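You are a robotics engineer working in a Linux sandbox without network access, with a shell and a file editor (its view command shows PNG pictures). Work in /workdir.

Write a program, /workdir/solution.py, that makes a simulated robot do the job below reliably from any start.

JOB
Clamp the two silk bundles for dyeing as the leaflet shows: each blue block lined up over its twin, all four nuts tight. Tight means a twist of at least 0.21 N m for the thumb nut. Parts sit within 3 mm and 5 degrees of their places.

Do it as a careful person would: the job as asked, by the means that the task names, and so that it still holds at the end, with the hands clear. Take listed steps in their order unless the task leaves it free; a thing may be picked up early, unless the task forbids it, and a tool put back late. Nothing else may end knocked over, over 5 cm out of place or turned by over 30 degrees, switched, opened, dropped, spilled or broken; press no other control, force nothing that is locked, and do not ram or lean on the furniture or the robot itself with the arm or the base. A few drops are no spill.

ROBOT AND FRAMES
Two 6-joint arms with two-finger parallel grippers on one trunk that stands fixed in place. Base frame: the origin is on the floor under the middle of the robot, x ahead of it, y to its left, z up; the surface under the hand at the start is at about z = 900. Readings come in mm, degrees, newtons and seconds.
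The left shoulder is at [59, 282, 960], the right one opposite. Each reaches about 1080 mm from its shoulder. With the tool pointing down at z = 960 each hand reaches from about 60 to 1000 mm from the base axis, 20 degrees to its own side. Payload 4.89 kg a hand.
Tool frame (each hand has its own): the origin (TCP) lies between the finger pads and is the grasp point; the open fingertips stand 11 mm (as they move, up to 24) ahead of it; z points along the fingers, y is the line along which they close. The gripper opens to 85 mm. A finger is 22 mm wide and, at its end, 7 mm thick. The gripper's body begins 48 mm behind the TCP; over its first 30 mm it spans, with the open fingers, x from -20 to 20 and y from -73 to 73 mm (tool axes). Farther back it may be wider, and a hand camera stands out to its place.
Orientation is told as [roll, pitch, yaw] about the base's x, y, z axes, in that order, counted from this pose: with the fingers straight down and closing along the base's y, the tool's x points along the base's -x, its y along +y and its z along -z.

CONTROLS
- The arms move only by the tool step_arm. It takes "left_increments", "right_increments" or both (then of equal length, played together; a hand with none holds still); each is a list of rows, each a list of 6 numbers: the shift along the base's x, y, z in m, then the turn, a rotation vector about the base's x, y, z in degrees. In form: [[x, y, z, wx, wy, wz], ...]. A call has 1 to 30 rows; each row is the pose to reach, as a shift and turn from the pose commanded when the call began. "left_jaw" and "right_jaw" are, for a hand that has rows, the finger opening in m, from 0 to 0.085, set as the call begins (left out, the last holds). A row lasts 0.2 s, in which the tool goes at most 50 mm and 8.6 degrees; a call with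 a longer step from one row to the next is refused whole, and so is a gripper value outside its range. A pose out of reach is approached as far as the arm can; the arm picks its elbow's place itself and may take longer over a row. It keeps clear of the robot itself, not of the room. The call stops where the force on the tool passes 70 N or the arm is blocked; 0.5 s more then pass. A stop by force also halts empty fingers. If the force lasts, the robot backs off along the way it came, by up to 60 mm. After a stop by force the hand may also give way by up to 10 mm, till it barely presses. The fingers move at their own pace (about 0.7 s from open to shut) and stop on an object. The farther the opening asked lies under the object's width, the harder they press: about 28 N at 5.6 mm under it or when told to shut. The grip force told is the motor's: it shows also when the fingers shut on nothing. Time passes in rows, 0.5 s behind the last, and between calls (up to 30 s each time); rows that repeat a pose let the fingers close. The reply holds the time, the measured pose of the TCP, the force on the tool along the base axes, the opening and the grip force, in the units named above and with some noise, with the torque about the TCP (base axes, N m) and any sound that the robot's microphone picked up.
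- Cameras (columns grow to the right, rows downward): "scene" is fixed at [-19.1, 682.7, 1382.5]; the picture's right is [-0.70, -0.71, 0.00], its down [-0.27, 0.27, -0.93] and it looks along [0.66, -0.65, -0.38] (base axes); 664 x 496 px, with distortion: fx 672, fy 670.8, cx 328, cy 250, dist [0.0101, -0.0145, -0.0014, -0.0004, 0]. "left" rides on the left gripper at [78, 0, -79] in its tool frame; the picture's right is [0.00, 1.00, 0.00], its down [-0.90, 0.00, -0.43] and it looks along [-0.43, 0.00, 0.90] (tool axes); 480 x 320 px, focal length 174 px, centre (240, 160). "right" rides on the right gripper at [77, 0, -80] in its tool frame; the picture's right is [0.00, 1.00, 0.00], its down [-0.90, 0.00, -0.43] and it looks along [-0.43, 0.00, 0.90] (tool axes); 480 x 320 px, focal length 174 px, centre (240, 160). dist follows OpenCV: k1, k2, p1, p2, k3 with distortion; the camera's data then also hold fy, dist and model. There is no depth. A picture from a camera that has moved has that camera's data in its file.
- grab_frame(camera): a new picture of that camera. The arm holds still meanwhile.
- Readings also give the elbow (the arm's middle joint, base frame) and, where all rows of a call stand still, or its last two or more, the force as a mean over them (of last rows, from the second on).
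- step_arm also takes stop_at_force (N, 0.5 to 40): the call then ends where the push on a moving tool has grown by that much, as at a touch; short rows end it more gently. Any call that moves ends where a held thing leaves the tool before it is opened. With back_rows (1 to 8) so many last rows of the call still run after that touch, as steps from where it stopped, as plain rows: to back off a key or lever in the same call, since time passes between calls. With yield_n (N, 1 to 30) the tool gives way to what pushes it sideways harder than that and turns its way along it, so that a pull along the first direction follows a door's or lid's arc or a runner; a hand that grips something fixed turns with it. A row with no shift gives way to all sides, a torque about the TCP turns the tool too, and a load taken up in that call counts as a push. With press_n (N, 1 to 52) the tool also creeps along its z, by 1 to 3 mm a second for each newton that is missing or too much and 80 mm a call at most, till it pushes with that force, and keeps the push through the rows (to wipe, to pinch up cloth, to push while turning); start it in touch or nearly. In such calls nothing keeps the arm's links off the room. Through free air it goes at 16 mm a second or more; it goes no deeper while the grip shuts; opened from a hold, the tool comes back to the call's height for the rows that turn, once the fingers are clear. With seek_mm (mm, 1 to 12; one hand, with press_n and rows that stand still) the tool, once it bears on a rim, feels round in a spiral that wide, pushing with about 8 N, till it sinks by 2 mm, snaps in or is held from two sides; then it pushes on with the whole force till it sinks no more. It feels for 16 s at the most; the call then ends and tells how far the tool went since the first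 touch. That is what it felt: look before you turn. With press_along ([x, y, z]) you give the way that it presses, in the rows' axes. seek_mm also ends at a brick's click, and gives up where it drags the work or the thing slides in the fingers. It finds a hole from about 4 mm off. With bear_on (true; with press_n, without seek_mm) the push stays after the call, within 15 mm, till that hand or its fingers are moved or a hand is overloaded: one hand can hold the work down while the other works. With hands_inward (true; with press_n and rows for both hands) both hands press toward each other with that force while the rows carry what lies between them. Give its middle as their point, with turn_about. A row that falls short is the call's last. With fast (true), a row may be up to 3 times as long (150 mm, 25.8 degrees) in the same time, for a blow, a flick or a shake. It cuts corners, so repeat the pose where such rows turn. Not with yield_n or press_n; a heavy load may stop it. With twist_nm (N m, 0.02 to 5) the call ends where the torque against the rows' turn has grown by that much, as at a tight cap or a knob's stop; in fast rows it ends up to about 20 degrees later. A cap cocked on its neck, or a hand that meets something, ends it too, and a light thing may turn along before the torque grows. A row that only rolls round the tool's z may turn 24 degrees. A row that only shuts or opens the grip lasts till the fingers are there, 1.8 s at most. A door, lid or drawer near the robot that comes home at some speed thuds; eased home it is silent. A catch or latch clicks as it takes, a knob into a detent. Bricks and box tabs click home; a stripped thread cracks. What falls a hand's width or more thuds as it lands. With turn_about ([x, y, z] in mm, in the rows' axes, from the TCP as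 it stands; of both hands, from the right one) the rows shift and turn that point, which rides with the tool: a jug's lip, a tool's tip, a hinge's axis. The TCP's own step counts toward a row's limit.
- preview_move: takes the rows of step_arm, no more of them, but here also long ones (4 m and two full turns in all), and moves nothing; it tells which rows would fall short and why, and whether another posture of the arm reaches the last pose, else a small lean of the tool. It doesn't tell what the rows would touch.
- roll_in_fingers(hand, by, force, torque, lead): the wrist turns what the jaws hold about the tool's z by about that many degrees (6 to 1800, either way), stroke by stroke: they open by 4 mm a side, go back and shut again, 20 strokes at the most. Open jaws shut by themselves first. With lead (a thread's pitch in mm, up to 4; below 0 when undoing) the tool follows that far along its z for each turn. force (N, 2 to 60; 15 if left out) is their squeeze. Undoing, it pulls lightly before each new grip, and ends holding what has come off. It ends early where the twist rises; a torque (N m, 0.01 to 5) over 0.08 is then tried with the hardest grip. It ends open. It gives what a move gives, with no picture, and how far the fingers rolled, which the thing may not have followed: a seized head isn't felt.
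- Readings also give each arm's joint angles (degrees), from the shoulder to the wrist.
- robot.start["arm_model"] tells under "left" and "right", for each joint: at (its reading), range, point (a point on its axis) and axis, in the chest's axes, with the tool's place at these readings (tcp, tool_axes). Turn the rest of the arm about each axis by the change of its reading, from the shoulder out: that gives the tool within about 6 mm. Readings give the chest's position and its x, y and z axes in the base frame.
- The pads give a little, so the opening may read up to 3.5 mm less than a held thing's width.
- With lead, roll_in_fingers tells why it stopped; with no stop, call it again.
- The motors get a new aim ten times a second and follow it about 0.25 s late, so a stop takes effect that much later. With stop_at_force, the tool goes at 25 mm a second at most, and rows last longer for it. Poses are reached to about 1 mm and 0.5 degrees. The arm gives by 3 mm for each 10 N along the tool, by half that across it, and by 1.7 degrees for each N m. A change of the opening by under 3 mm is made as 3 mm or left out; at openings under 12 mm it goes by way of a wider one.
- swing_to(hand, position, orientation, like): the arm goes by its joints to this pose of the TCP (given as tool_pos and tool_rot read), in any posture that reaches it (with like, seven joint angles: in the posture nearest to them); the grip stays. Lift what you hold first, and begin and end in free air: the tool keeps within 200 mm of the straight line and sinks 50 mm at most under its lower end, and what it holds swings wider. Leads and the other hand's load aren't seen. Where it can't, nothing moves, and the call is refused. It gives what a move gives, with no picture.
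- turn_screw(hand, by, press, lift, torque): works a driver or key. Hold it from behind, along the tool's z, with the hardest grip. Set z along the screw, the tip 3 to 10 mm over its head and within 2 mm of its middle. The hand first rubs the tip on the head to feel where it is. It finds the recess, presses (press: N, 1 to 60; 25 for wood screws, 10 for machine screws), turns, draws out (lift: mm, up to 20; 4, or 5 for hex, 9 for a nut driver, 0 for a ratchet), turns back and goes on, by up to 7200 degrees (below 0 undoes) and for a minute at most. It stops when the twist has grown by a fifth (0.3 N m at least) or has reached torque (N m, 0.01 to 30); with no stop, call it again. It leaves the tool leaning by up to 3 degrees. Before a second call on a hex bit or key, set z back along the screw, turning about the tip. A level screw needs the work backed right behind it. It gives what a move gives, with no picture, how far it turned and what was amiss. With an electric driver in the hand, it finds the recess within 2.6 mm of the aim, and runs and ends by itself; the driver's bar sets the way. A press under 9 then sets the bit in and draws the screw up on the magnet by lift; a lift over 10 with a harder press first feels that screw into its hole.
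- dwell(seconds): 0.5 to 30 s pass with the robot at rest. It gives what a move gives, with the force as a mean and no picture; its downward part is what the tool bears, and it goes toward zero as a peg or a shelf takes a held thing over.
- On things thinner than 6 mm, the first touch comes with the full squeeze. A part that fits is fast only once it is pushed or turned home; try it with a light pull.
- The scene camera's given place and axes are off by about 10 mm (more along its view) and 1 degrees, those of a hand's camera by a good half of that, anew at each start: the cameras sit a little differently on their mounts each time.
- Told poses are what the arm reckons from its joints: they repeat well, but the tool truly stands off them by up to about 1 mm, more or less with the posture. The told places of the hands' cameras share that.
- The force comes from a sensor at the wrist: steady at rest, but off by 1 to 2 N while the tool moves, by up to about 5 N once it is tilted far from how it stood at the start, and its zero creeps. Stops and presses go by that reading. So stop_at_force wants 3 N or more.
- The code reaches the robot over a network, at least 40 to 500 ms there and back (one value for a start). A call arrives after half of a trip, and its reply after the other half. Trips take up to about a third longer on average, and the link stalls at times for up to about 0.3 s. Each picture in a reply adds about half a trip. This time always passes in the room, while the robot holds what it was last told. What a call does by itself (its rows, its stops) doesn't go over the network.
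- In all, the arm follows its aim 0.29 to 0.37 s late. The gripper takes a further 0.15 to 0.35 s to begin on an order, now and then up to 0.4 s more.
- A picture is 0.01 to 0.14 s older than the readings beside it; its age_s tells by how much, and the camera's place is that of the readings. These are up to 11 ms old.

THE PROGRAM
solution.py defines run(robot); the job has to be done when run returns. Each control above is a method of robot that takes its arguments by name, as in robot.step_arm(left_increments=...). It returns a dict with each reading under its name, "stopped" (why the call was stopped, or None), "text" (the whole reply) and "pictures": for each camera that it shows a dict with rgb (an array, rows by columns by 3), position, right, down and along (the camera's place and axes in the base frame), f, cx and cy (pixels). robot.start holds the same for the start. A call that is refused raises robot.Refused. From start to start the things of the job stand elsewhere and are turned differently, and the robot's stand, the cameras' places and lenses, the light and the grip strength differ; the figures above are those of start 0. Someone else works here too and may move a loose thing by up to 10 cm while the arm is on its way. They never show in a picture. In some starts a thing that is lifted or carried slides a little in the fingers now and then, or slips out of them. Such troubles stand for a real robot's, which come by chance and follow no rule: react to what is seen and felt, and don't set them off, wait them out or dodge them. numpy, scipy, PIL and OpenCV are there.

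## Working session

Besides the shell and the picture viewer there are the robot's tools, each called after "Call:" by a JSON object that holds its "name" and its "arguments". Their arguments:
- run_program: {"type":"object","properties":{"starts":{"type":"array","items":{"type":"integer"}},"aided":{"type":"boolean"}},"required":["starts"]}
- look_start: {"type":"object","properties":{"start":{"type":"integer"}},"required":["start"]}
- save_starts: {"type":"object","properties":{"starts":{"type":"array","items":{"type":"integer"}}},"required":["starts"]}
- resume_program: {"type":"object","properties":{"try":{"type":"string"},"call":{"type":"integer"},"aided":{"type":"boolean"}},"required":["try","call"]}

Start 0 reads:
time: 0.0
left_tool_pos: [484.8, 281.6, 1224.3]
left_tool_rot: [0.0, -0.1, -0.1]
left_wrist_force: [0.0, 0.0, 0.0]
left_torque: [0.0, 0.0, 0.0]
left_width: 85.1
left_gripper_force: 0.0
left_joint angles: [0.6, -7.7, 0.0, 85.2, 77.6, 90.0, 0.4]
left_elbow: [2.9, 413.9, 1381.0]
right_tool_pos: [519.2, -211.4, 1197.6]
right_tool_rot: [0.0, -0.1, 0.0]
right_wrist_force: [0.0, 0.0, 0.0]
right_torque: [0.0, 0.0, 0.0]
right_width: 85.1
right_gripper_force: 0.1
right_joint angles: [9.0, -0.3, 0.0, 82.3, 82.1, 90.0, 9.0]
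right_elbow: [57.0, -412.8, 1385.0]
chest position: [-0.0, 0.0, 960.1]
chest axes: [[1.0, -0.0002, 0.0], [0.0002, 1.0, 0.0], [0.0, 0.0, 1.0]]
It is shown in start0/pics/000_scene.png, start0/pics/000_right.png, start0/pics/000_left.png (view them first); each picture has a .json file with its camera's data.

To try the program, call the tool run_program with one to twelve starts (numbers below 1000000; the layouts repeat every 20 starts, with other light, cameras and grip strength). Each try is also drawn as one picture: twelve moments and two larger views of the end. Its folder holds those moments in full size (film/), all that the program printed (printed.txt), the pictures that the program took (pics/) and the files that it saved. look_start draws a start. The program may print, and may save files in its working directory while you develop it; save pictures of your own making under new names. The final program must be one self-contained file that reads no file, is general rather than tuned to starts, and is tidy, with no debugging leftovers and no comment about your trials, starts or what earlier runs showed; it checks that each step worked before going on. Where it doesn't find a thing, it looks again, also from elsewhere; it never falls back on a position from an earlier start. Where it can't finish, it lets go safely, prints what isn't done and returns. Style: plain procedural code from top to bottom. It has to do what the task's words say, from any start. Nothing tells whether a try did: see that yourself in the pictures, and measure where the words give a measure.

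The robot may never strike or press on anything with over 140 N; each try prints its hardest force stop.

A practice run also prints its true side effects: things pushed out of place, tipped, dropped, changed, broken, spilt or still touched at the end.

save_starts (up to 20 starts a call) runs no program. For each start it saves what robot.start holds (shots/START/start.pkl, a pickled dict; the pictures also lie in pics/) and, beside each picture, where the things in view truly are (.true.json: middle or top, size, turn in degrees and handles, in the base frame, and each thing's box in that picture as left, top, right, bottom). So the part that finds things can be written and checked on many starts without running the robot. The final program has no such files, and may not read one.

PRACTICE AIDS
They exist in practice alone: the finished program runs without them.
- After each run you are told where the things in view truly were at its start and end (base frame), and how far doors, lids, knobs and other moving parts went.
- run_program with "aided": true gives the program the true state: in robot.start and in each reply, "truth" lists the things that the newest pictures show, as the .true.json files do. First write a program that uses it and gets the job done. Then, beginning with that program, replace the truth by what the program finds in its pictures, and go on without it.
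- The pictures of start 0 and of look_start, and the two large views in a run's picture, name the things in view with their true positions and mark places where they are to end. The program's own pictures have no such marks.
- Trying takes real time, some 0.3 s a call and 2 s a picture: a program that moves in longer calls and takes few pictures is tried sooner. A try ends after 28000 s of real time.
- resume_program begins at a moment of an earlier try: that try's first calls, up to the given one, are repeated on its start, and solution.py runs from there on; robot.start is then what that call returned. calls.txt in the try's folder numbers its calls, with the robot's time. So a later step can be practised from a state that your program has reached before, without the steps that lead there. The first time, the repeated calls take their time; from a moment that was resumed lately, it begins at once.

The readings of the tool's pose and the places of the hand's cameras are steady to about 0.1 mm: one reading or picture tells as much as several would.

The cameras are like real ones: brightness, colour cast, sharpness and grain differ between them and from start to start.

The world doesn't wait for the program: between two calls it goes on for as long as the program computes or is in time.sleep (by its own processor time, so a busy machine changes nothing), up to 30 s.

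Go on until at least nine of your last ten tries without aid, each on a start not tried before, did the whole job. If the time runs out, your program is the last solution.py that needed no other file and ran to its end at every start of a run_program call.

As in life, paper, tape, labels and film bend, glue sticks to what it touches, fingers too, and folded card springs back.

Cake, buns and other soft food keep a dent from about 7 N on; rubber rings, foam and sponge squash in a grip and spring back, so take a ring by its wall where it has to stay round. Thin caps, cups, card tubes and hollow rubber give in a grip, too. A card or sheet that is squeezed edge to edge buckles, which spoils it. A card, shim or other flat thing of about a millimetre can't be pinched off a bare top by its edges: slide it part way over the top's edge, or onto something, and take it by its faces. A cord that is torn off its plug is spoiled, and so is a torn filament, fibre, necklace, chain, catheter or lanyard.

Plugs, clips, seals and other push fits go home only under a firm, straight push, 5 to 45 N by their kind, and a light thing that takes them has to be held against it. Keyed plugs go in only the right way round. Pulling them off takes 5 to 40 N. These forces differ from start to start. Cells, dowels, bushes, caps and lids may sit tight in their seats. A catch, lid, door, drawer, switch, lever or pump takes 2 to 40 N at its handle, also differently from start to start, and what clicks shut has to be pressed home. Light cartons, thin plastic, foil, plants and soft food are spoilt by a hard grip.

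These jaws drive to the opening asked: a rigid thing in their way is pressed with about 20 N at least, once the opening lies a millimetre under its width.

```bash
cd /workdir; ls -laR . | head -50; cat start0/pics/*.json
```

```text
.:
total 16
drwxr-xr-x  4 agent agent 4096 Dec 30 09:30 .
drwxr-xr-x 22 root  root  4096 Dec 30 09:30 ..
drwxr-xr-x  2 agent agent 4096 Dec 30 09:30 pics
drwxr-xr-x  3 agent agent 4096 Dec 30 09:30 start0

./pics:
total 8
drwxr-xr-x 2 agent agent 4096 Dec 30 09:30 .
drwxr-xr-x 4 agent agent 4096 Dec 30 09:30 ..

./start0:
total 12
drwxr-xr-x 3 agent agent 4096 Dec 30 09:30 .
drwxr-xr-x 4 agent agent 4096 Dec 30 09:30 ..
drwxr-xr-x 2 agent agent 4096 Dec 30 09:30 pics

./start0/pics:
total 896
drwxr-xr-x 2 agent agent   4096 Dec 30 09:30 .
drwxr-xr-x 3 agent agent   4096 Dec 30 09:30 ..
-rw-r--r-- 1 agent agent    194 Jan  1  1970 000_left.json
-rw-r--r-- 1 agent agent 194104 Jan  1  1970 000_left.png
-rw-r--r-- 1 agent agent    194 Jan  1  1970 000_right.json
-rw-r--r-- 1 agent agent 227849 Jan  1  1970 000_right.png
-rw-r--r-- 1 agent agent    277 Jan  1  1970 000_scene.json
-rw-r--r-- 1 agent agent 469921 Jan  1  1970 000_scene.png
{"position": [406.5, 282.3, 1303.8], "right": [0.0022, 1.0, 0.0004], "down": [0.9021, -0.0021, 0.4316], "along": [0.4316, -0.0006, -0.9021], "f": 173.5, "cx": 240.0, "cy": 160.0, "age_s": 0.044}{"position": [442.3, -211.4, 1277.3], "right": [0.0002, 1.0, 0.0013], "down": [0.9022, -0.0007, 0.4312], "along": [0.4312, 0.0011, -0.9022], "f": 173.5, "cx": 240.0, "cy": 160.0, "age_s": 0.036}{"position": [-19.1, 682.7, 1382.5], "right": [-0.7038, -0.7103, 0.0], "down": [-0.2679, 0.2655, -0.9262], "along": [0.6579, -0.6519, -0.3771], "f": 672.0, "cx": 328.0, "cy": 250.0, "fy": 670.8, "dist": [0.0101, -0.0145, -0.0014,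 -0.0004, 0], "model": "radial", "age_s": 0.111}
```

View /workdir/start0/pics/000_scene.png

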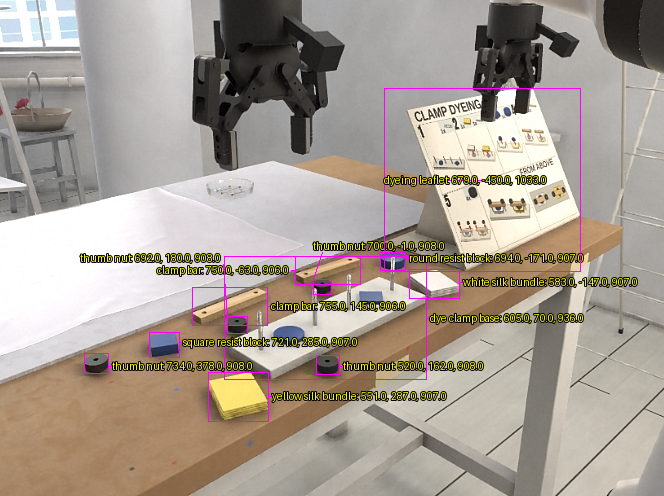

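View /workdir/start0/pics/000_right.png

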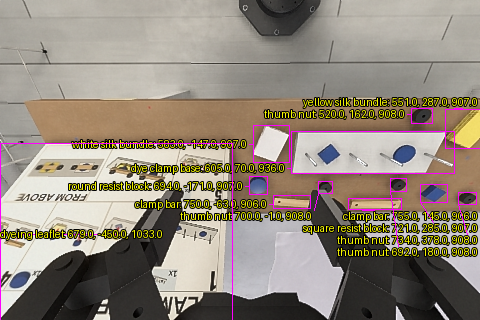

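View /workdir/start0/pics/000_left.png

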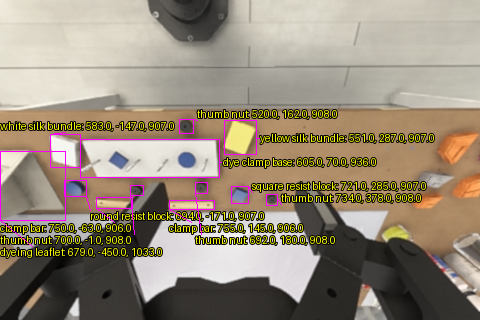

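Call:
{"name": "save_starts", "arguments": {"starts": [0,1,2,3,4,5,6,7,8,9,10,11,12,13,14,15,16,17,18,19]}}

```text
shots/0: start.pkl, pics/000_scene.true.json, pics/000_right.true.json, pics/000_left.true.json
shots/1: start.pkl, pics/000_scene.true.json, pics/000_right.true.json, pics/000_left.true.json
shots/2: start.pkl, pics/000_scene.true.json, pics/000_right.true.json, pics/000_left.true.json
shots/3: start.pkl, pics/000_scene.true.json, pics/000_right.true.json, pics/000_left.true.json
shots/4: start.pkl, pics/000_scene.true.json, pics/000_right.true.json, pics/000_left.true.json
shots/5: start.pkl, pics/000_scene.true.json, pics/000_right.true.json, pics/000_left.true.json
shots/6: start.pkl, pics/000_scene.true.json, pics/000_right.true.json, pics/000_left.true.json
shots/7: start.pkl, pics/000_scene.true.json, pics/000_right.true.json, pics/000_left.true.json
shots/8: start.pkl, pics/000_scene.true.json, pics/000_right.true.json, pics/000_left.true.json
shots/9: start.pkl, pics/000_scene.true.json, pics/000_right.true.json, pics/000_left.true.json
shots/10: start.pkl, pics/000_scene.true.json, pics/000_right.true.json, pics/000_left.true.json
shots/11: start.pkl, pics/000_scene.true.json, pics/000_right.true.json, pics/000_left.true.json
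shots/12: start.pkl, pics/000_scene.true.json, pics/000_right.true.json, pics/000_left.true.json
shots/13: start.pkl, pics/000_scene.true.json, pics/000_right.true.json, pics/000_left.true.json
shots/14: start.pkl, pics/000_scene.true.json, pics/000_right.true.json, pics/000_left.true.json
shots/15: start.pkl, pics/000_scene.true.json, pics/000_right.true.json, pics/000_left.true.json
shots/16: start.pkl, pics/000_scene.true.json, pics/000_right.true.json, pics/000_left.true.json
shots/17: start.pkl, pics/000_scene.true.json, pics/000_right.true.json, pics/000_left.true.json
shots/18: start.pkl, pics/000_scene.true.json, pics/000_right.true.json, pics/000_left.true.json
shots/19: start.pkl, pics/000_scene.true.json, pics/000_right.true.json, pics/000_left.true.json
```

```bash
cd /workdir; ls -R shots | head -40; cat shots/0/pics/*scene.true.json; nproc; free -g; python3 -c "import cv2, scipy, numpy; print(cv2.__version__, scipy.__version__, numpy.__version__)"; pip list 2>/dev/null
```

```text
shots:
0
1
10
11
12
13
14
15
16
17
18
19
2
3
4
5
6
7
8
9

shots/0:
pics
start.pkl

shots/0/pics:
000_left.json
000_left.png
000_left.true.json
000_right.json
000_right.png
000_right.true.json
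000_scene.json
000_scene.png
000_scene.true.json

shots/1:
pics
start.pkl
{"time_s": 0.0, "things": [{"name": "dye clamp base", "centre": [605.0, 70.0, 936.0], "size": [320.0, 100.0, 73.0], "yaw": -90.0, "tilt": 0, "foot_top_z": [900.0, 973.0], "box": [224, 256, 426, 379]}, {"name": "white silk bundle", "centre": [583.0, -147.0, 907.0], "size": [70.0, 56.0, 14.0], "yaw": -20.0, "tilt": 0, "foot_top_z": [900.0, 914.0], "box": [409, 269, 459, 298]}, {"name": "round resist block", "centre": [694.0, -171.0, 907.0], "size": [44.0, 44.0, 15.0], "yaw": -180.0, "tilt": 0, "foot_top_z": [900.0, 915.0], "box": [380, 252, 405, 270]}, {"name": "clamp bar", "centre": [755.0, 145.0, 906.0], "size": [128.0, 24.0, 12.0], "yaw": -90.0, "tilt": 0, "foot_top_z": [900.0, 912.0], "box": [192, 287, 267, 325]}, {"name": "yellow silk bundle", "centre": [551.0, 287.0, 907.0], "size": [70.0, 56.0, 14.0], "yaw": 159.0, "tilt": 0, "foot_top_z": [900.0, 914.0], "box": [208, 372, 268, 421]}, {"name": "square resist block", "centre": [721.0, 285.0, 907.0], "size": [51.0, 51.0, 15.0], "yaw": -161.0, "tilt": 0, "foot_top_z": [900.0, 915.0], "box": [149, 332, 179, 357]}, {"name": "clamp bar", "centre": [750.0, -63.0, 906.0], "size": [128.0, 24.0, 12.0], "yaw": -95.0, "tilt": 0, "foot_top_z": [900.0, 912.0], "box": [295, 256, 360, 284]}, {"name": "thumb nut", "centre": [734.0, 378.0, 908.0], "size": [30.0, 30.0, 16.0], "yaw": 92.0, "tilt": 0, "foot_top_z": [900.0, 916.0], "box": [84, 353, 108, 373]}, {"name": "thumb nut", "centre": [520.0, 162.0, 908.0], "size": [30.0, 30.0, 16.0], "yaw": -93.0, "tilt": 0, "foot_top_z": [900.0, 916.0], "box": [316, 355, 339, 374]}, {"name": "thumb nut", "centre": [692.0, 180.0, 908.0], "size": [30.0, 30.0, 16.0], "yaw": 97.0, "tilt": 0, "foot_top_z": [900.0, 916.0], "box":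 [227, 316, 247, 333]}, {"name": "thumb nut", "centre": [700.0, -1.0, 908.0], "size": [30.0, 30.0, 16.0], "yaw": -179.0, "tilt": 0, "foot_top_z": [900.0, 916.0], "box": [313, 279, 331, 294]}, {"name": "dyeing leaflet", "centre": [679.0, -450.0, 1033.0], "size": [420.0, 193.0, 265.0], "yaw": -90.0, "tilt": 0, "foot_top_z": [900.0, 1165.0], "box": [384, 88, 580, 271]}]}2
               total        used        free      shared  buff/cache   available
Mem:               3           0           3           0           0           3
Swap:              0           0           0
4.12.0 1.16.1 2.3.5
```

```bash
cd /workdir; cat > mont.py <<'E'
import sys, cv2, numpy as np
def mont(files, cols, out, scale=1.0, crop=None):
    ims=[]
    for f in files:
        im=cv2.imread(f) if isinstance(f,str) else f
        if crop: im=im[crop[1]:crop[3],crop[0]:crop[2]]
        if scale!=1: im=cv2.resize(im,None,fx=scale,fy=scale,interpolation=cv2.INTER_CUBIC if scale>1 else cv2.INTER_AREA)
        ims.append(im)
    h=max(i.shape[0] for i in ims); w=max(i.shape[1] for i in ims)
    rows=(len(ims)+cols-1)//cols
    M=np.zeros((rows*h,cols*w,3),np.uint8)
    for k,i in enumerate(ims):
        M[k//cols*h:k//cols*h+i.shape[0],k%cols*w:k%cols*w+i.shape[1]]=i
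    cv2.imwrite(out,M)
E
mkdir -p v; python3 -c "
from mont import *
mont([f'shots/{i}/pics/000_scene.png' for i in range(0,9)],3,'v/a.png')
mont([f'shots/{i}/pics/000_scene.png' for i in range(9,20)],3,'v/b.png')
mont(['shots/0/pics/000_scene.png'],1,'v/c.png',5,(380,80,600,280))
"
python3 - <<'E'
import json,pickle
for i in range(20):
    th={}
    for c in ['scene','left','right']:
        for t in json.load(open(f'/workdir/shots/{i}/pics/000_{c}.true.json'))['things']:
            th[(t['name'],tuple(t['centre']))]=t
    s=pickle.load(open(f'/workdir/shots/{i}/start.pkl','rb'))
    print(i,s['left_tool_pos'],s['right_tool_pos'],s['pictures']['scene']['position'], s['chest position'])
    print('   ','; '.join(f"{k[0].split()[0]} {k[0].split()[-1]} {int(k[1][0])},{int(k[1][1])},{int(k[1][2])} y{int(t['yaw'])}" for k,t in sorted(th.items())))
print(s.keys()); print(s['text']); print(s['arm_model'])
E
```

```text
0 [484.8, 281.6, 1224.3] [519.2, -211.4, 1197.6] [ -19.1  682.7 1382.5] [-0.0, 0.0, 960.1]
    clamp bar 750,-63,906 y-95; clamp bar 755,145,906 y-90; dye base 605,70,936 y-90; dyeing leaflet 679,-450,1033 y-90; round block 694,-171,907 y-180; square block 721,285,907 y-161; thumb nut 520,162,908 y-93; thumb nut 692,180,908 y97; thumb nut 700,-1,908 y-179; thumb nut 734,378,908 y92; white bundle 583,-147,907 y-20; yellow bundle 551,287,907 y159
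1 [459.3, 120.2, 1187.8] [487.9, -276.4, 1234.1] [1537.9 -968.9 1775.8] [0.0, 0.0, 960.0]
    clamp bar 798,-101,906 y-90; clamp bar 805,55,906 y-87; dye base 655,-30,936 y-90; dyeing leaflet 701,-539,1033 y-87; round block 754,-238,907 y-21; square block 754,243,907 y133; thumb nut 576,64,908 y6; thumb nut 738,-17,908 y-88; thumb nut 747,-136,908 y113; thumb nut 752,84,908 y89; white bundle 618,-255,907 y-93; yellow bundle 646,211,907 y-175
2 [574.7, 269.1, 1158.5] [509.7, -233.2, 1193.1] [ 1570.7 -1042.   1780.2] [0.1, -0.1, 960.0]
    clamp bar 851,-122,906 y-94; clamp bar 854,40,906 y-88; dye base 672,-28,936 y-85; round block 794,-186,907 y-171; square block 838,213,907 y149; thumb nut 763,195,908 y21; thumb nut 776,-64,908 y-119; thumb nut 794,82,908 y-100; thumb nut 812,-274,908 y-98; white bundle 669,-266,907 y46; yellow bundle 695,238,907 y86
3 [451.8, 145.7, 1231.1] [500.2, -251.2, 1232.0] [ 244.4 -916.8 1634.5] [-0.0, -0.1, 960.0]
    clamp bar 802,80,906 y91; clamp bar 805,-66,906 y-90; dye base 626,-44,936 y-79; dyeing leaflet 707,-551,1033 y-92; round block 774,-183,907 y101; square block 737,243,907 y-119; thumb nut 610,-258,908 y23; thumb nut 743,74,908 y-52; thumb nut 754,-103,908 y-50; thumb nut 754,151,908 y114; white bundle 693,-272,907 y-146; yellow bundle 641,226,907 y146
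4 [455.1, 133.6, 1224.0] [463.1, -316.4, 1164.1] [  12.1   -5.  1510. ] [-0.1, -0.1, 960.0]
    clamp bar 767,38,906 y-64; clamp bar 783,-130,906 y-106; dye base 655,-30,936 y-90; dyeing leaflet 729,-550,1033 y-90; round block 744,-301,907 y92; square block 734,212,907 y11; thumb nut 565,69,908 y-26; thumb nut 585,-333,908 y75; thumb nut 604,328,908 y-68; thumb nut 780,-236,908 y54; white bundle 637,-249,907 y-143; yellow bundle 622,196,907 y-26
5 [378.2, 87.3, 1235.2] [501.7, -332.4, 1183.7] [  14.1 -886.5 1645.2] [-0.1, 0.0, 960.1]
    clamp bar 679,-8,906 y-73; clamp bar 702,-175,906 y-95; dye base 550,-89,936 y-89; dyeing leaflet 619,-593,1033 y-92; round block 584,-295,907 y6; square block 674,200,907 y-74; thumb nut 521,290,908 y-153; thumb nut 646,-113,908 y-34; thumb nut 647,134,908 y173; thumb nut 676,-315,908 y-30; white bundle 508,-310,907 y-82; yellow bundle 521,174,907 y-133
6 [485.1, 280.4, 1199.8] [442.1, -171.8, 1238.2] [-371.  -988.8 1376. ] [-0.1, -0.1, 960.1]
    clamp bar 716,184,906 y-58; clamp bar 755,-15,906 y-93; dye base 571,81,936 y-89; dyeing leaflet 665,-440,1033 y-90; round block 699,-69,907 y-172; square block 584,412,907 y-45; thumb nut 521,-136,908 y75; thumb nut 672,2,908 y136; thumb nut 677,377,908 y143; thumb nut 687,64,908 y48; white bundle 589,-172,907 y-82; yellow bundle 585,302,907 y-118
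7 [471.6, 49.5, 1174.4] [529.6, -439.3, 1176.9] [ -388.6 -1234.7  2185.3] [-0.0, 0.0, 959.8]
    clamp bar 682,-354,906 y-8; clamp bar 706,-109,906 y-96; dye base 604,-71,936 y-90; dyeing leaflet 679,-600,1033 y-90; round block 681,-282,907 y-65; square block 661,220,907 y-81; thumb nut 517,-248,908 y148; thumb nut 517,-137,908 y159; thumb nut 621,128,908 y-148; thumb nut 703,102,908 y-156; white bundle 553,-324,907 y-102; yellow bundle 534,160,907 y123
8 [464.1, 100.0, 1214.7] [499.2, -329.1, 1243.6] [ 393.5 -939.6 1710.1] [0.0, 0.1, 960.0]
    clamp bar 719,201,906 y15; clamp bar 897,-143,906 y-94; dye base 755,-80,936 y-90; round block 744,-281,907 y83; square block 863,3,907 y-16; thumb nut 671,-54,908 y-176; thumb nut 831,-350,908 y95; thumb nut 843,-139,908 y-69; thumb nut 869,-263,908 y10; white bundle 681,-361,907 y-2; yellow bundle 845,218,907 y50
9 [525.7, 193.8, 1180.6] [504.4, -244.2, 1228.3] [ -63.4 -841.1 1376.5] [-0.1, 0.2, 960.0]
    clamp bar 761,-129,906 y-130; clamp bar 771,96,906 y-46; dye base 614,-31,936 y-89; dyeing leaflet 717,-538,1033 y-93; round block 764,-265,907 y55; square block 723,320,907 y-101; thumb nut 614,301,908 y-114; thumb nut 696,-252,908 y105; thumb nut 710,-30,908 y36; thumb nut 749,237,908 y79; white bundle 613,-257,907 y-91; yellow bundle 674,217,907 y170
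10 [449.3, 152.3, 1201.9] [526.2, -384.9, 1214.8] [1157.  -607.  1909.5] [-0.1, -0.1, 960.0]
    clamp bar 751,-44,906 y-94; clamp bar 759,-213,906 y92; dye base 573,-68,936 y-86; dyeing leaflet 646,-586,1033 y-89; round block 705,-330,907 y-70; square block 718,174,907 y-33; thumb nut 680,-164,908 y-56; thumb nut 680,-37,908 y-51; thumb nut 688,-105,908 y176; thumb nut 706,-257,908 y-81; white bundle 565,-324,907 y4; yellow bundle 592,254,907 y116
11 [531.5, 178.1, 1162.0] [497.0, -259.3, 1219.5] [ 143.1  650.2 1302.2] [0.1, -0.1, 959.9]
    clamp bar 825,52,906 y-99; clamp bar 826,-101,906 y81; dye base 711,18,936 y-85; round block 840,-276,907 y1; square block 835,172,907 y52; thumb nut 613,92,908 y-112; thumb nut 619,-200,908 y-131; thumb nut 832,-211,908 y94; thumb nut 832,280,908 y-80; white bundle 696,-222,907 y10; yellow bundle 680,263,907 y60
12 [461.4, 109.2, 1193.6] [496.7, -259.7, 1162.1] [1290.7 -785.9 1695.5] [-0.0, 0.1, 959.9]
    clamp bar 705,-165,906 y-93; clamp bar 705,5,906 y-87; dye base 546,-39,936 y-92; dyeing leaflet 577,-587,1033 y-86; round block 687,-289,907 y63; square block 641,206,907 y25; thumb nut 564,161,908 y148; thumb nut 644,-152,908 y-83; thumb nut 646,18,908 y-96; thumb nut 648,-40,908 y-88; white bundle 518,-264,907 y-7; yellow bundle 521,260,907 y-177
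13 [517.8, 318.8, 1229.9] [537.1, -161.7, 1150.7] [1296.5  549.  1630.9] [0.1, 0.2, 959.8]
    clamp bar 771,360,906 y-80; clamp bar 798,-60,906 y-89; dye base 655,20,936 y-90; dyeing leaflet 692,-494,1033 y-84; round block 779,-192,907 y-115; square block 782,136,907 y-17; thumb nut 708,220,908 y57; thumb nut 741,-104,908 y162; thumb nut 773,54,908 y49; thumb nut 798,233,908 y148; white bundle 655,-200,907 y132; yellow bundle 655,351,907 y167
14 [533.1, 173.4, 1185.6] [503.0, -247.1, 1186.3] [  60.7 -832.5 1635.7] [0.1, 0.1, 959.9]
    clamp bar 708,-110,906 y-110; clamp bar 748,39,906 y91; dye base 585,19,936 y87; dyeing leaflet 679,-550,1033 y-90; round block 638,-258,907 y3; square block 699,187,907 y74; thumb nut 619,-196,908 y-97; thumb nut 687,22,908 y-102; thumb nut 687,88,908 y18; thumb nut 701,-259,908 y2; white bundle 541,-266,907 y62; yellow bundle 588,300,907 y62
15 [504.9, 243.3, 1228.6] [525.1, -195.8, 1153.6] [1419.3 -737.4 1322.5] [-0.1, 0.1, 960.0]
    clamp bar 688,271,906 y107; clamp bar 695,2,906 y-82; dye base 573,75,936 y-90; dyeing leaflet 605,-454,1033 y-87; round block 686,-143,907 y-135; square block 518,297,907 y138; thumb nut 474,-83,908 y-86; thumb nut 475,192,908 y94; thumb nut 481,106,908 y-92; thumb nut 684,159,908 y-156; white bundle 569,-155,907 y-104; yellow bundle 579,391,907 y-102
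16 [458.4, 121.8, 1210.0] [481.4, -286.3, 1224.8] [  39.5 -859.3 1561.2] [0.1, 0.1, 960.0]
    clamp bar 778,36,906 y-73; clamp bar 805,-115,906 y-93; dye base 655,-30,936 y-90; dyeing leaflet 729,-550,1033 y-90; round block 563,-132,907 y83; square block 766,259,907 y36; thumb nut 561,-30,908 y92; thumb nut 744,-174,908 y-179; thumb nut 782,-243,908 y173; thumb nut 800,143,908 y105; white bundle 628,-281,907 y111; yellow bundle 644,273,907 y-141
17 [514.2, 222.8, 1175.4] [522.6, -318.3, 1154.0] [ -77.5  937.3 1333.6] [0.1, 0.0, 960.0]
    clamp bar 734,153,906 y100; clamp bar 803,-143,906 y-95; dye base 629,-17,936 y-88; dyeing leaflet 692,-553,1033 y-93; round block 768,-294,907 y163; square block 775,282,907 y-49; thumb nut 672,186,908 y12; thumb nut 716,-46,908 y-87; thumb nut 728,-133,908 y104; thumb nut 744,5,908 y-108; white bundle 582,-273,907 y88; yellow bundle 609,288,907 y-127
18 [502.8, 248.2, 1218.8] [462.7, -105.9, 1176.5] [ 255.  -786.8 1646.9] [-0.1, -0.0, 960.0]
    clamp bar 751,-38,906 y87; clamp bar 794,176,906 y-83; dye base 655,70,936 y-90; dyeing leaflet 687,-430,1033 y-90; round block 795,-173,907 y-78; square block 696,451,907 y99; thumb nut 552,139,908 y117; thumb nut 564,236,908 y33; thumb nut 568,-62,908 y-54; thumb nut 740,219,908 y104; white bundle 645,-161,907 y27; yellow bundle 702,294,907 y23
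19 [537.7, 158.4, 1159.4] [518.0, -214.9, 1210.9] [1575.2  693.1 1819.8] [-0.2, 0.1, 959.9]
    clamp bar 773,118,906 y-54; clamp bar 784,-107,906 y-91; dye base 655,20,936 y-90; dyeing leaflet 685,-488,1033 y-92; round block 710,-225,907 y-64; square block 698,239,907 y-40; thumb nut 568,-91,908 y-164; thumb nut 742,21,908 y95; thumb nut 773,-235,908 y-108; thumb nut 790,276,908 y-174; white bundle 617,-213,907 y-138; yellow bundle 619,339,907 y-60
dict_keys(['stopped', 'text', 'time', 'left_tool_pos', 'left_tool_rot', 'left_wrist_force', 'left_torque', 'left_width', 'left_gripper_force', 'left_joint angles', 'left_elbow', 'right_tool_pos', 'right_tool_rot', 'right_wrist_force', 'right_torque', 'right_width', 'right_gripper_force', 'right_joint angles', 'right_elbow', 'chest position', 'chest axes', 'pictures', 'arm_model'])
time: 0.0
left_tool_pos: [537.7, 158.4, 1159.4]
left_tool_rot: [0.0, 0.0, 0.0]
left_wrist_force: [0.0, 0.0, 0.0]
left_torque: [0.0, 0.0, 0.0]
left_width: 85.1
left_gripper_force: 0.0
left_joint angles: [14.4, 4.9, 0.0, 82.5, 87.4, 90.0, 14.4]
left_elbow: [93.0, 404.0, 1383.1]
right_tool_pos: [518.0, -214.9, 1210.9]
right_tool_rot: [0.0, 0.1, -0.1]
right_wrist_force: [0.0, 0.0, 0.0]
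right_torque: [0.0, 0.0, 0.0]
right_width: 85.1
right_gripper_force: 0.0
right_joint angles: [8.6, -0.3, 0.0, 80.3, 79.9, 90.0, 8.7]
right_elbow: [56.9, -412.9, 1384.8]
chest position: [-0.2, 0.1, 959.9]
chest axes: [[1.0, -0.0002, 0.0], [0.0002, 1.0, 0.0], [0.0, 0.0, 1.0]]
{'left': {'at': [14.43, 4.89, 0.0, 82.5, 87.38, 89.97, 14.44], 'range': [[-170.0, 170.0], [-95.0, 112.0], [0.0, 0.0], [2.0, 164.0], [-66.0, 273.0], [-170.0, 170.0], [-175.0, 175.0]], 'point': [[60.0, 420.0, 0.0], [25.6, 286.4, 0.0], [25.6, 286.4, 0.0], [93.3, 404.2, 423.5], [472.5, 306.6, 441.4], [440.9, 183.6, 441.4], [537.7, 158.6, 341.4]], 'axis': [[0.0, 0.0, -1.0], [0.2493, 0.9684, 0.0], [0.0, 0.0, 0.0], [0.2493, 0.9684, 0.0], [-0.2493, -0.9684, 0.0], [0.9684, -0.2493, 0.0], [0.0001, 0.0004, 1.0]], 'slides': [False, False, False, False, False, False, False], 'tcp': [537.7, 158.6, 199.3], 'tool_axes': [[-1.0, -0.0001, 0.0001], [-0.0001, 1.0, -0.0004], [-0.0001, -0.0004, -1.0]]}, 'right': {'at': [8.64, -0.28, 0.0, 80.29, 79.92, 89.98, 8.71], 'range': [[-170.0, 170.0], [-95.0, 112.0], [0.0, 0.0], [2.0, 164.0], [-66.0, 273.0], [-170.0, 170.0], [-175.0, 175.0]], 'point': [[60.0, -420.0, 0.0], [39.3, -283.6, 0.0], [39.3, -283.6, 0.0], [56.9, -413.4, 425.0], [438.6, -355.4, 493.0], [419.5, -229.8, 493.0], [518.2, -214.8, 392.8]], 'axis': [[0.0, 0.0, 1.0], [-0.1503, 0.9886, 0.0], [0.0, 0.0, 0.0], [-0.1503, 0.9886, 0.0], [0.1503, -0.9886, 0.0], [-0.9886, -0.1503, 0.0017], [-0.0017, 0.0, -1.0]], 'slides': [False, False, False, False, False, False, False], 'tcp': [517.9, -214.8, 250.8], 'tool_axes': [[-1.0, 0.0011, 0.0017], [0.0011, 1.0, 0.0], [-0.0017, 0.0, -1.0]]}}
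```

View /workdir/v/a.png

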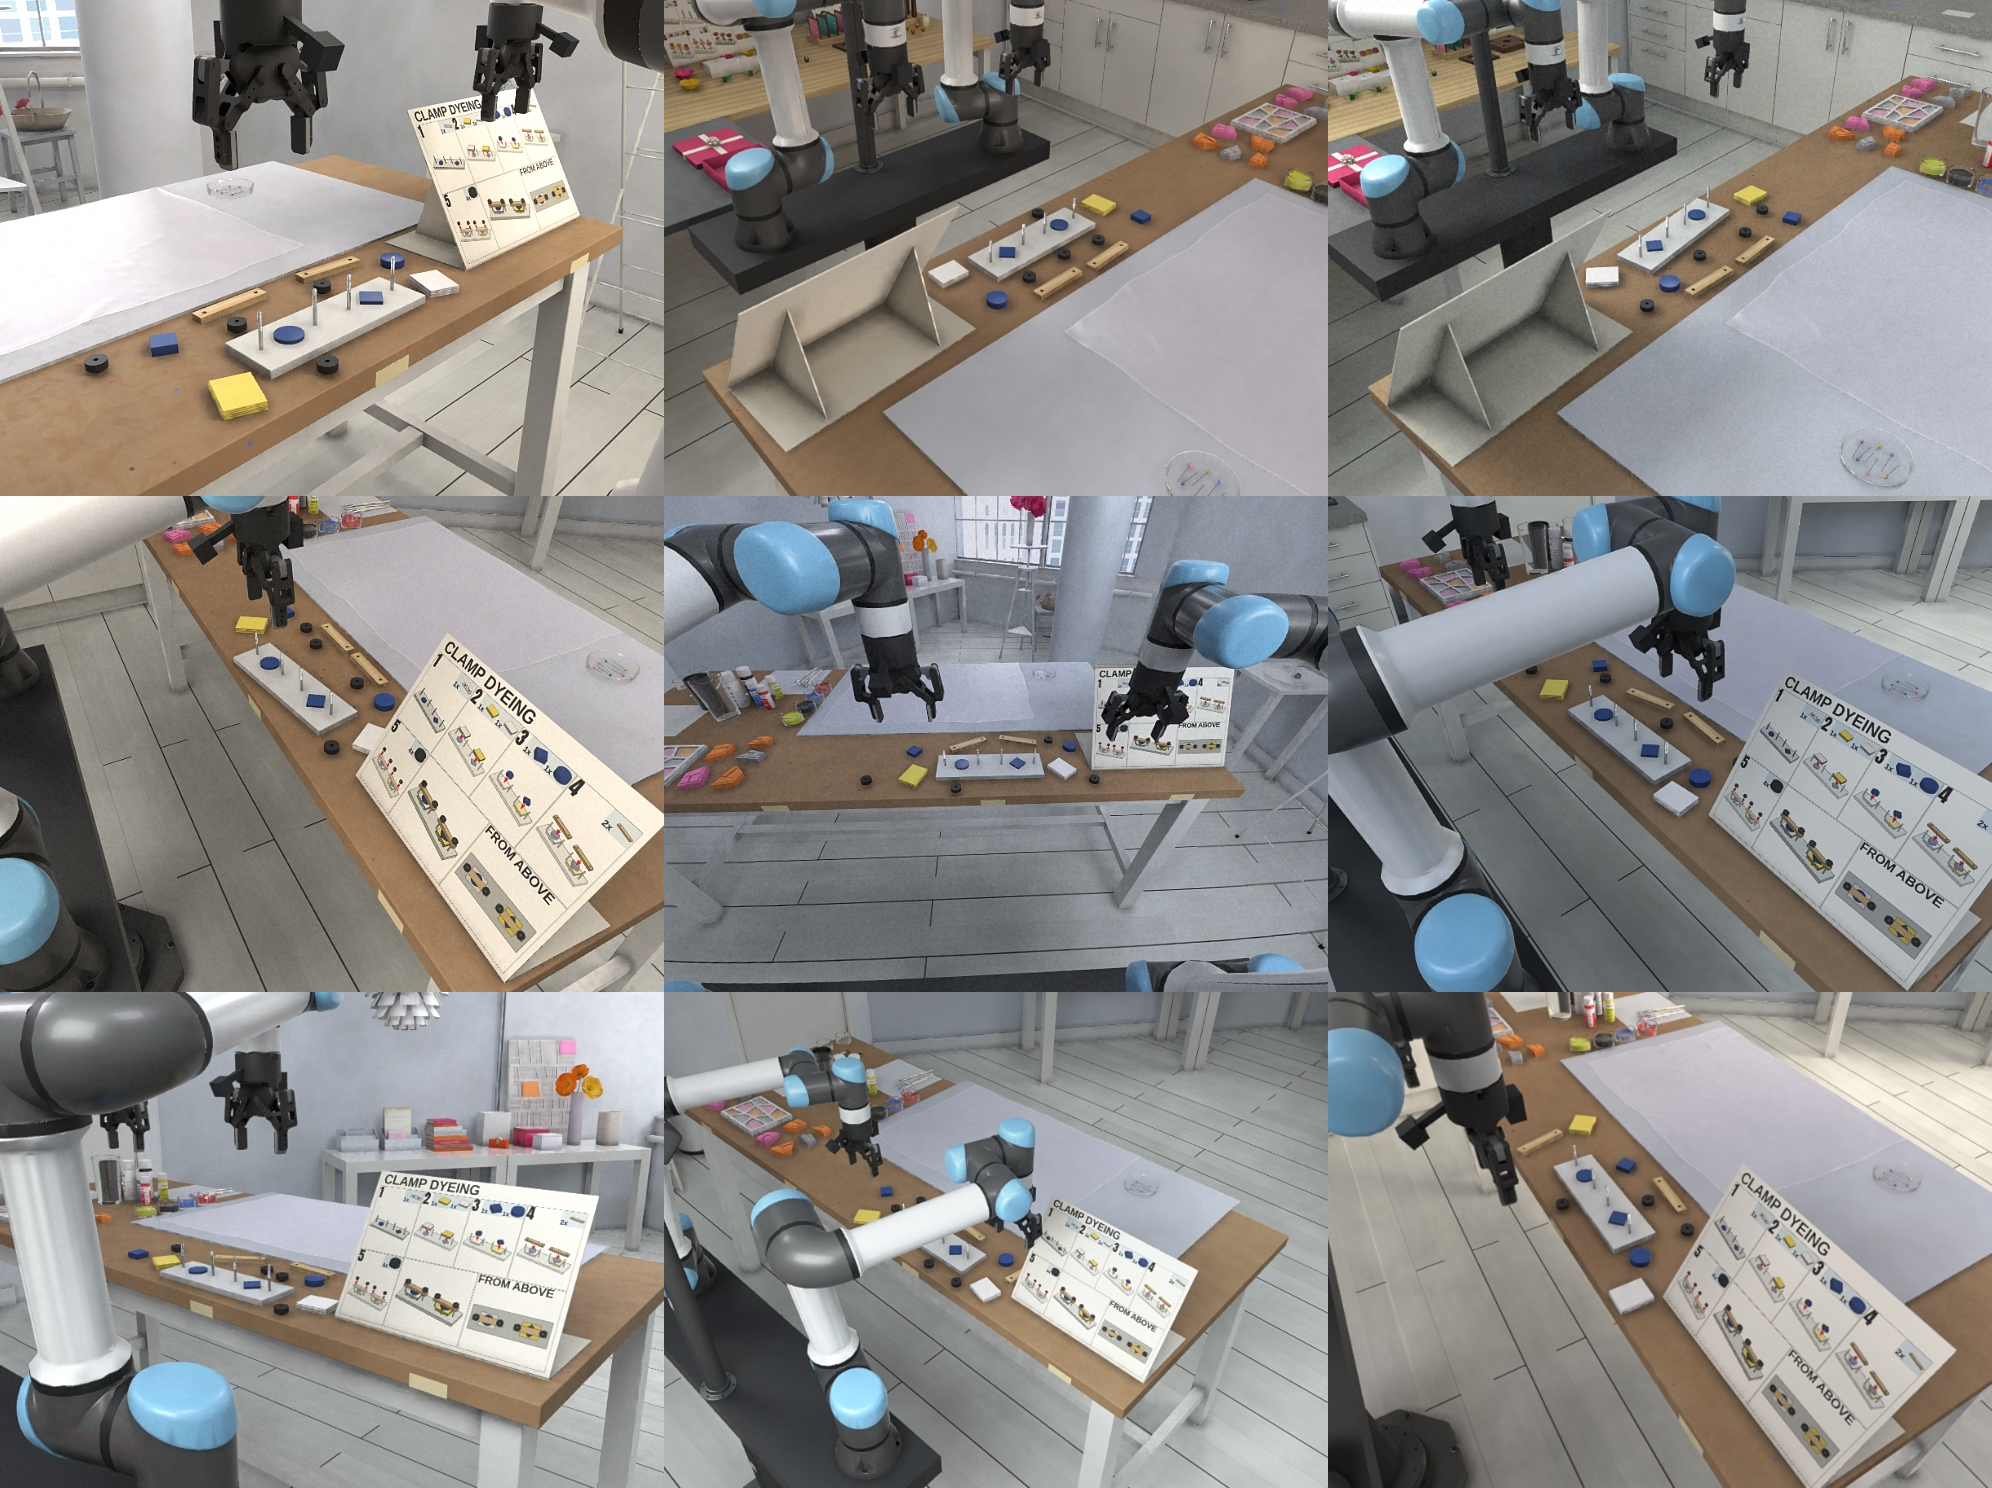

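View /workdir/v/c.png

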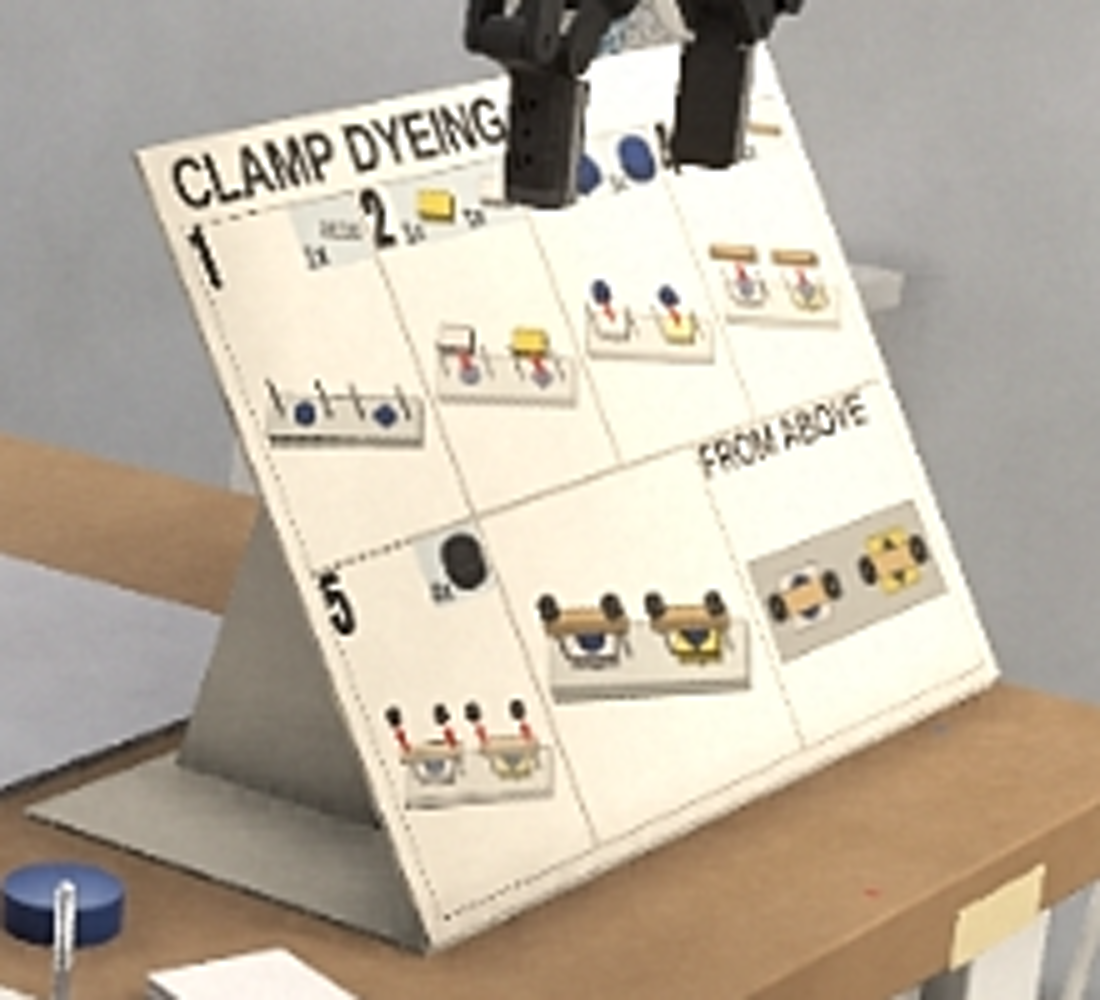

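View /workdir/v/b.png

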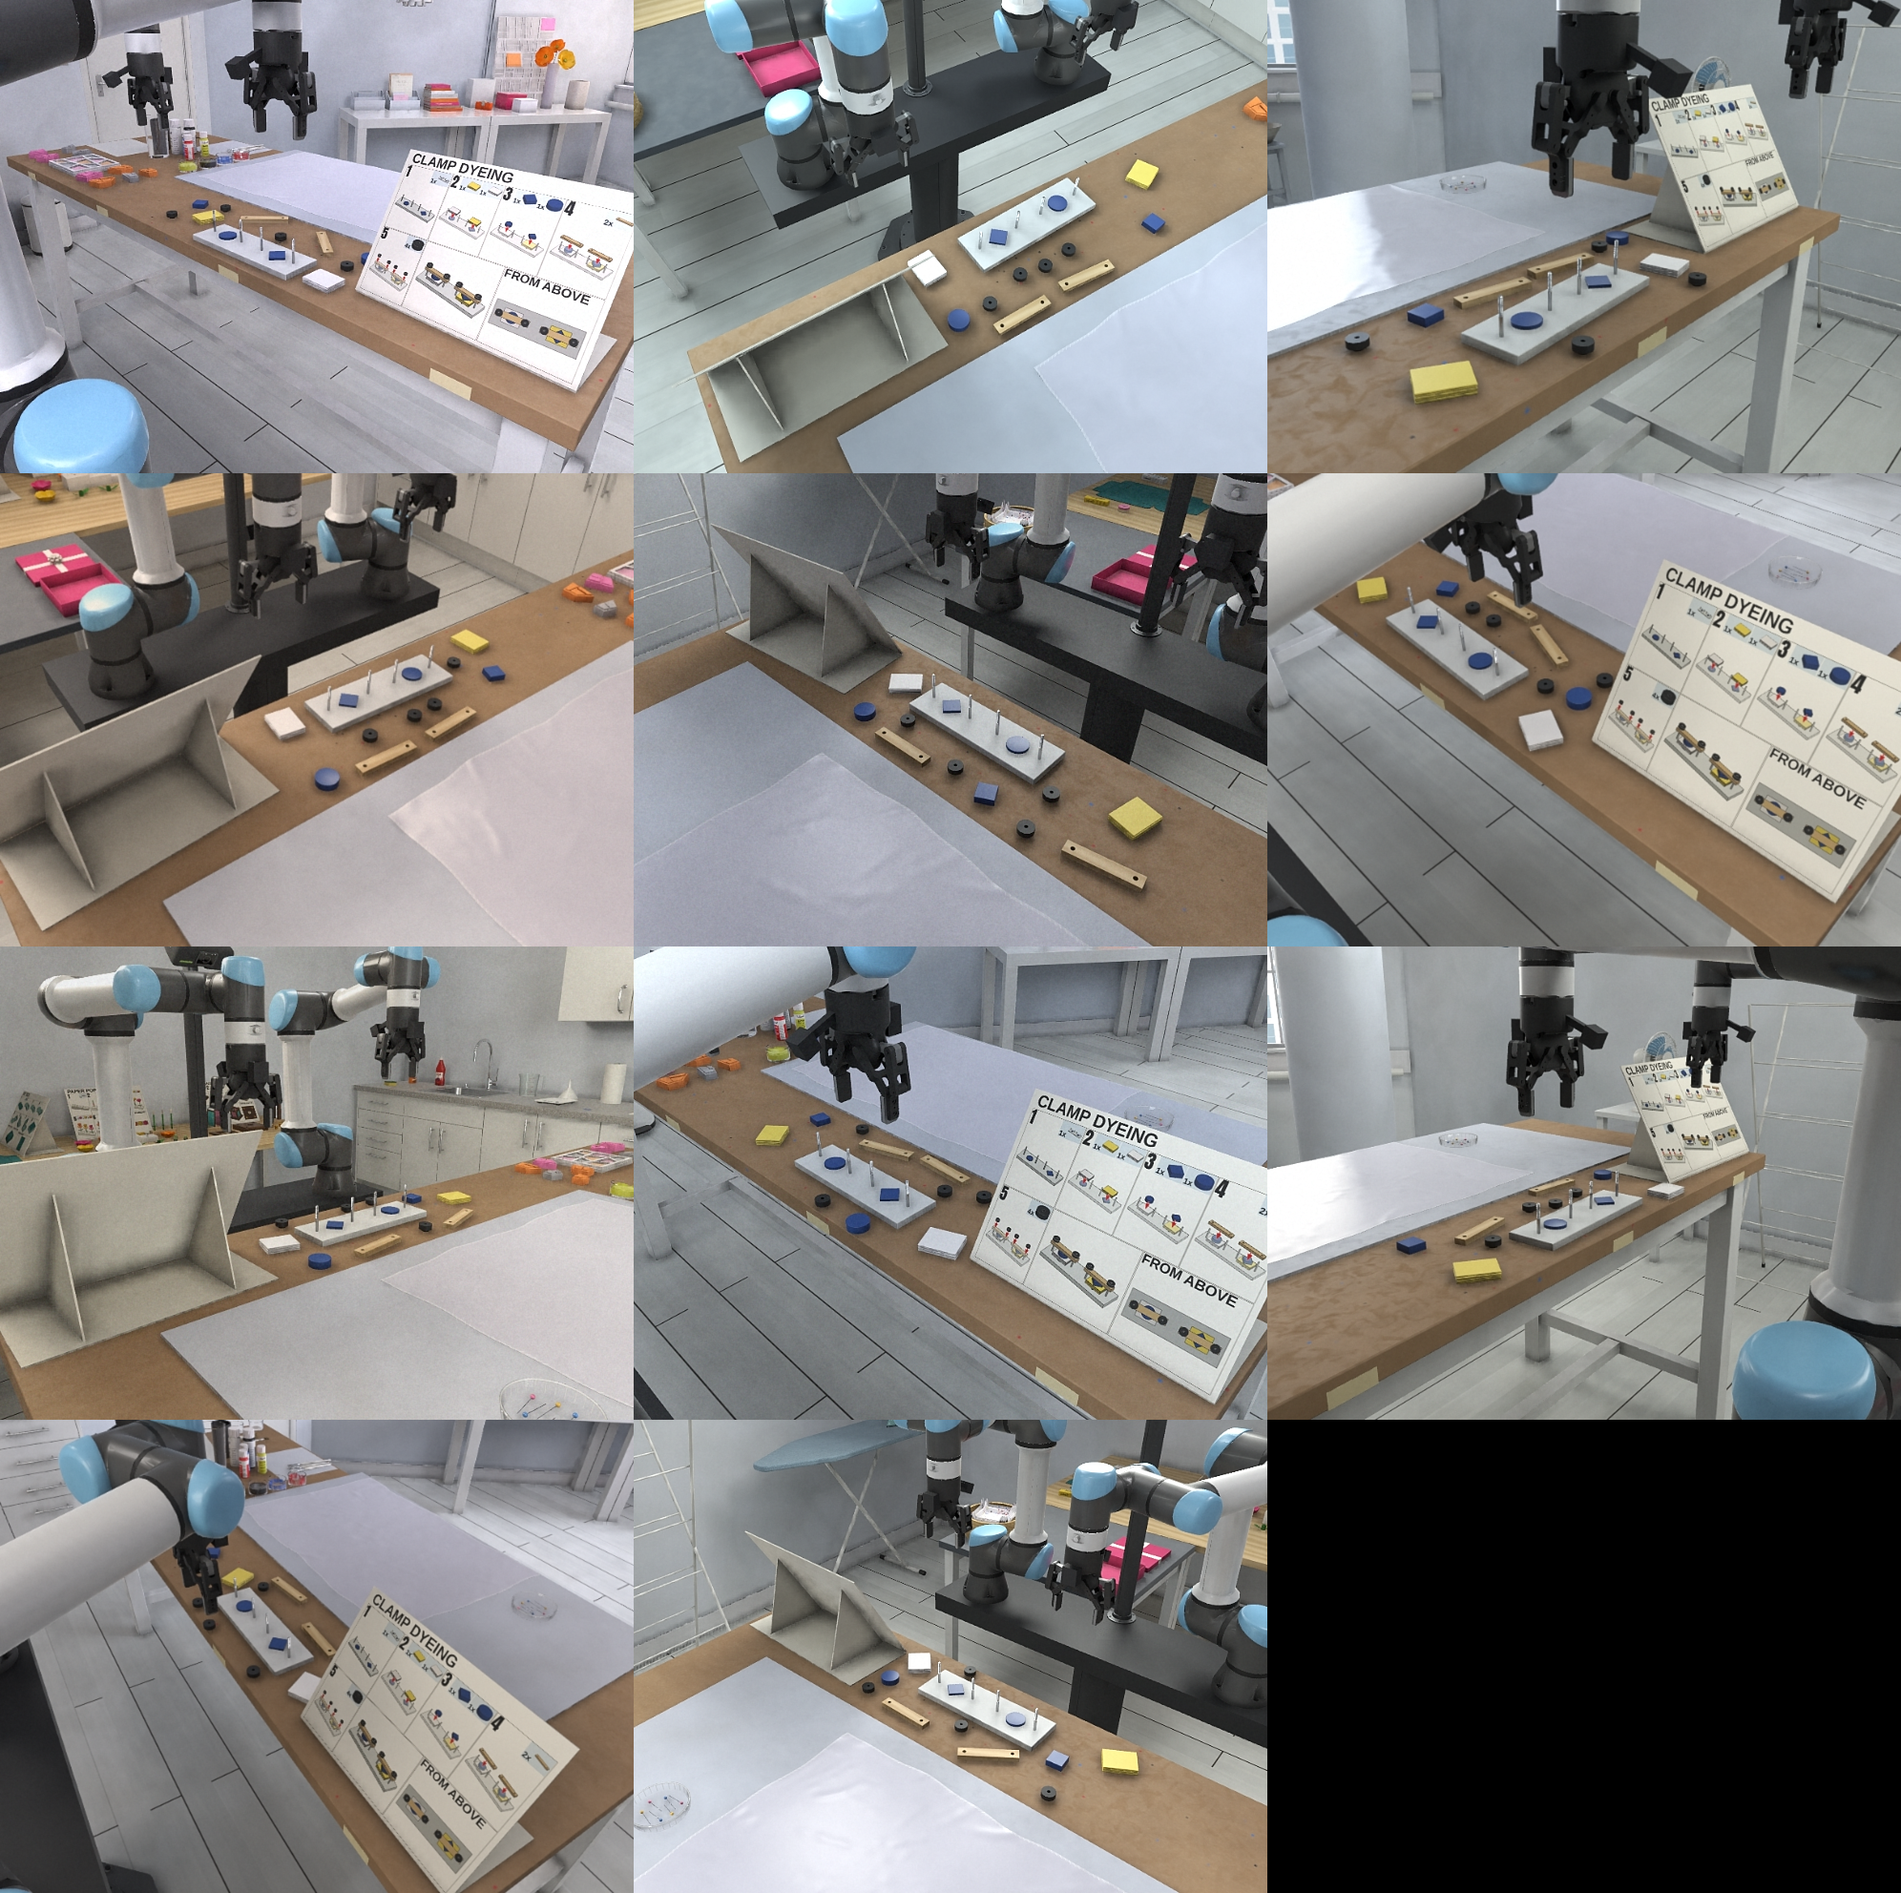

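Call:
{"name": "look_start", "arguments": {"start": 3}}

```text
time: 0.0
left_tool_pos: [451.8, 145.7, 1231.1]
left_tool_rot: [0.0, -0.1, 0.0]
left_wrist_force: [0.0, 0.0, 0.0]
left_torque: [0.0, 0.0, 0.0]
left_width: 85.2
left_gripper_force: 0.1
left_joint angles: [18.7, -3.1, 0.0, 80.1, 77.0, 90.0, 18.7]
left_elbow: [36.1, 421.1, 1383.8]
right_tool_pos: [500.2, -251.2, 1232.0]
right_tool_rot: [-0.1, 0.0, -0.1]
right_wrist_force: [0.0, 0.0, 0.0]
right_torque: [0.0, 0.0, 0.0]
right_width: 85.2
right_gripper_force: 0.0
right_joint angles: [4.5, -4.0, 0.0, 80.7, 76.8, 90.1, 4.6]
right_elbow: [29.9, -414.9, 1384.1]
chest position: [-0.0, -0.1, 960.0]
chest axes: [[1.0, -0.0002, 0.0], [0.0002, 1.0, 0.0], [0.0, 0.0, 1.0]]
pictures: runs/002_start3/pics/000_scene.png, runs/002_start3/pics/000_right.png, runs/002_start3/pics/000_left.png
```

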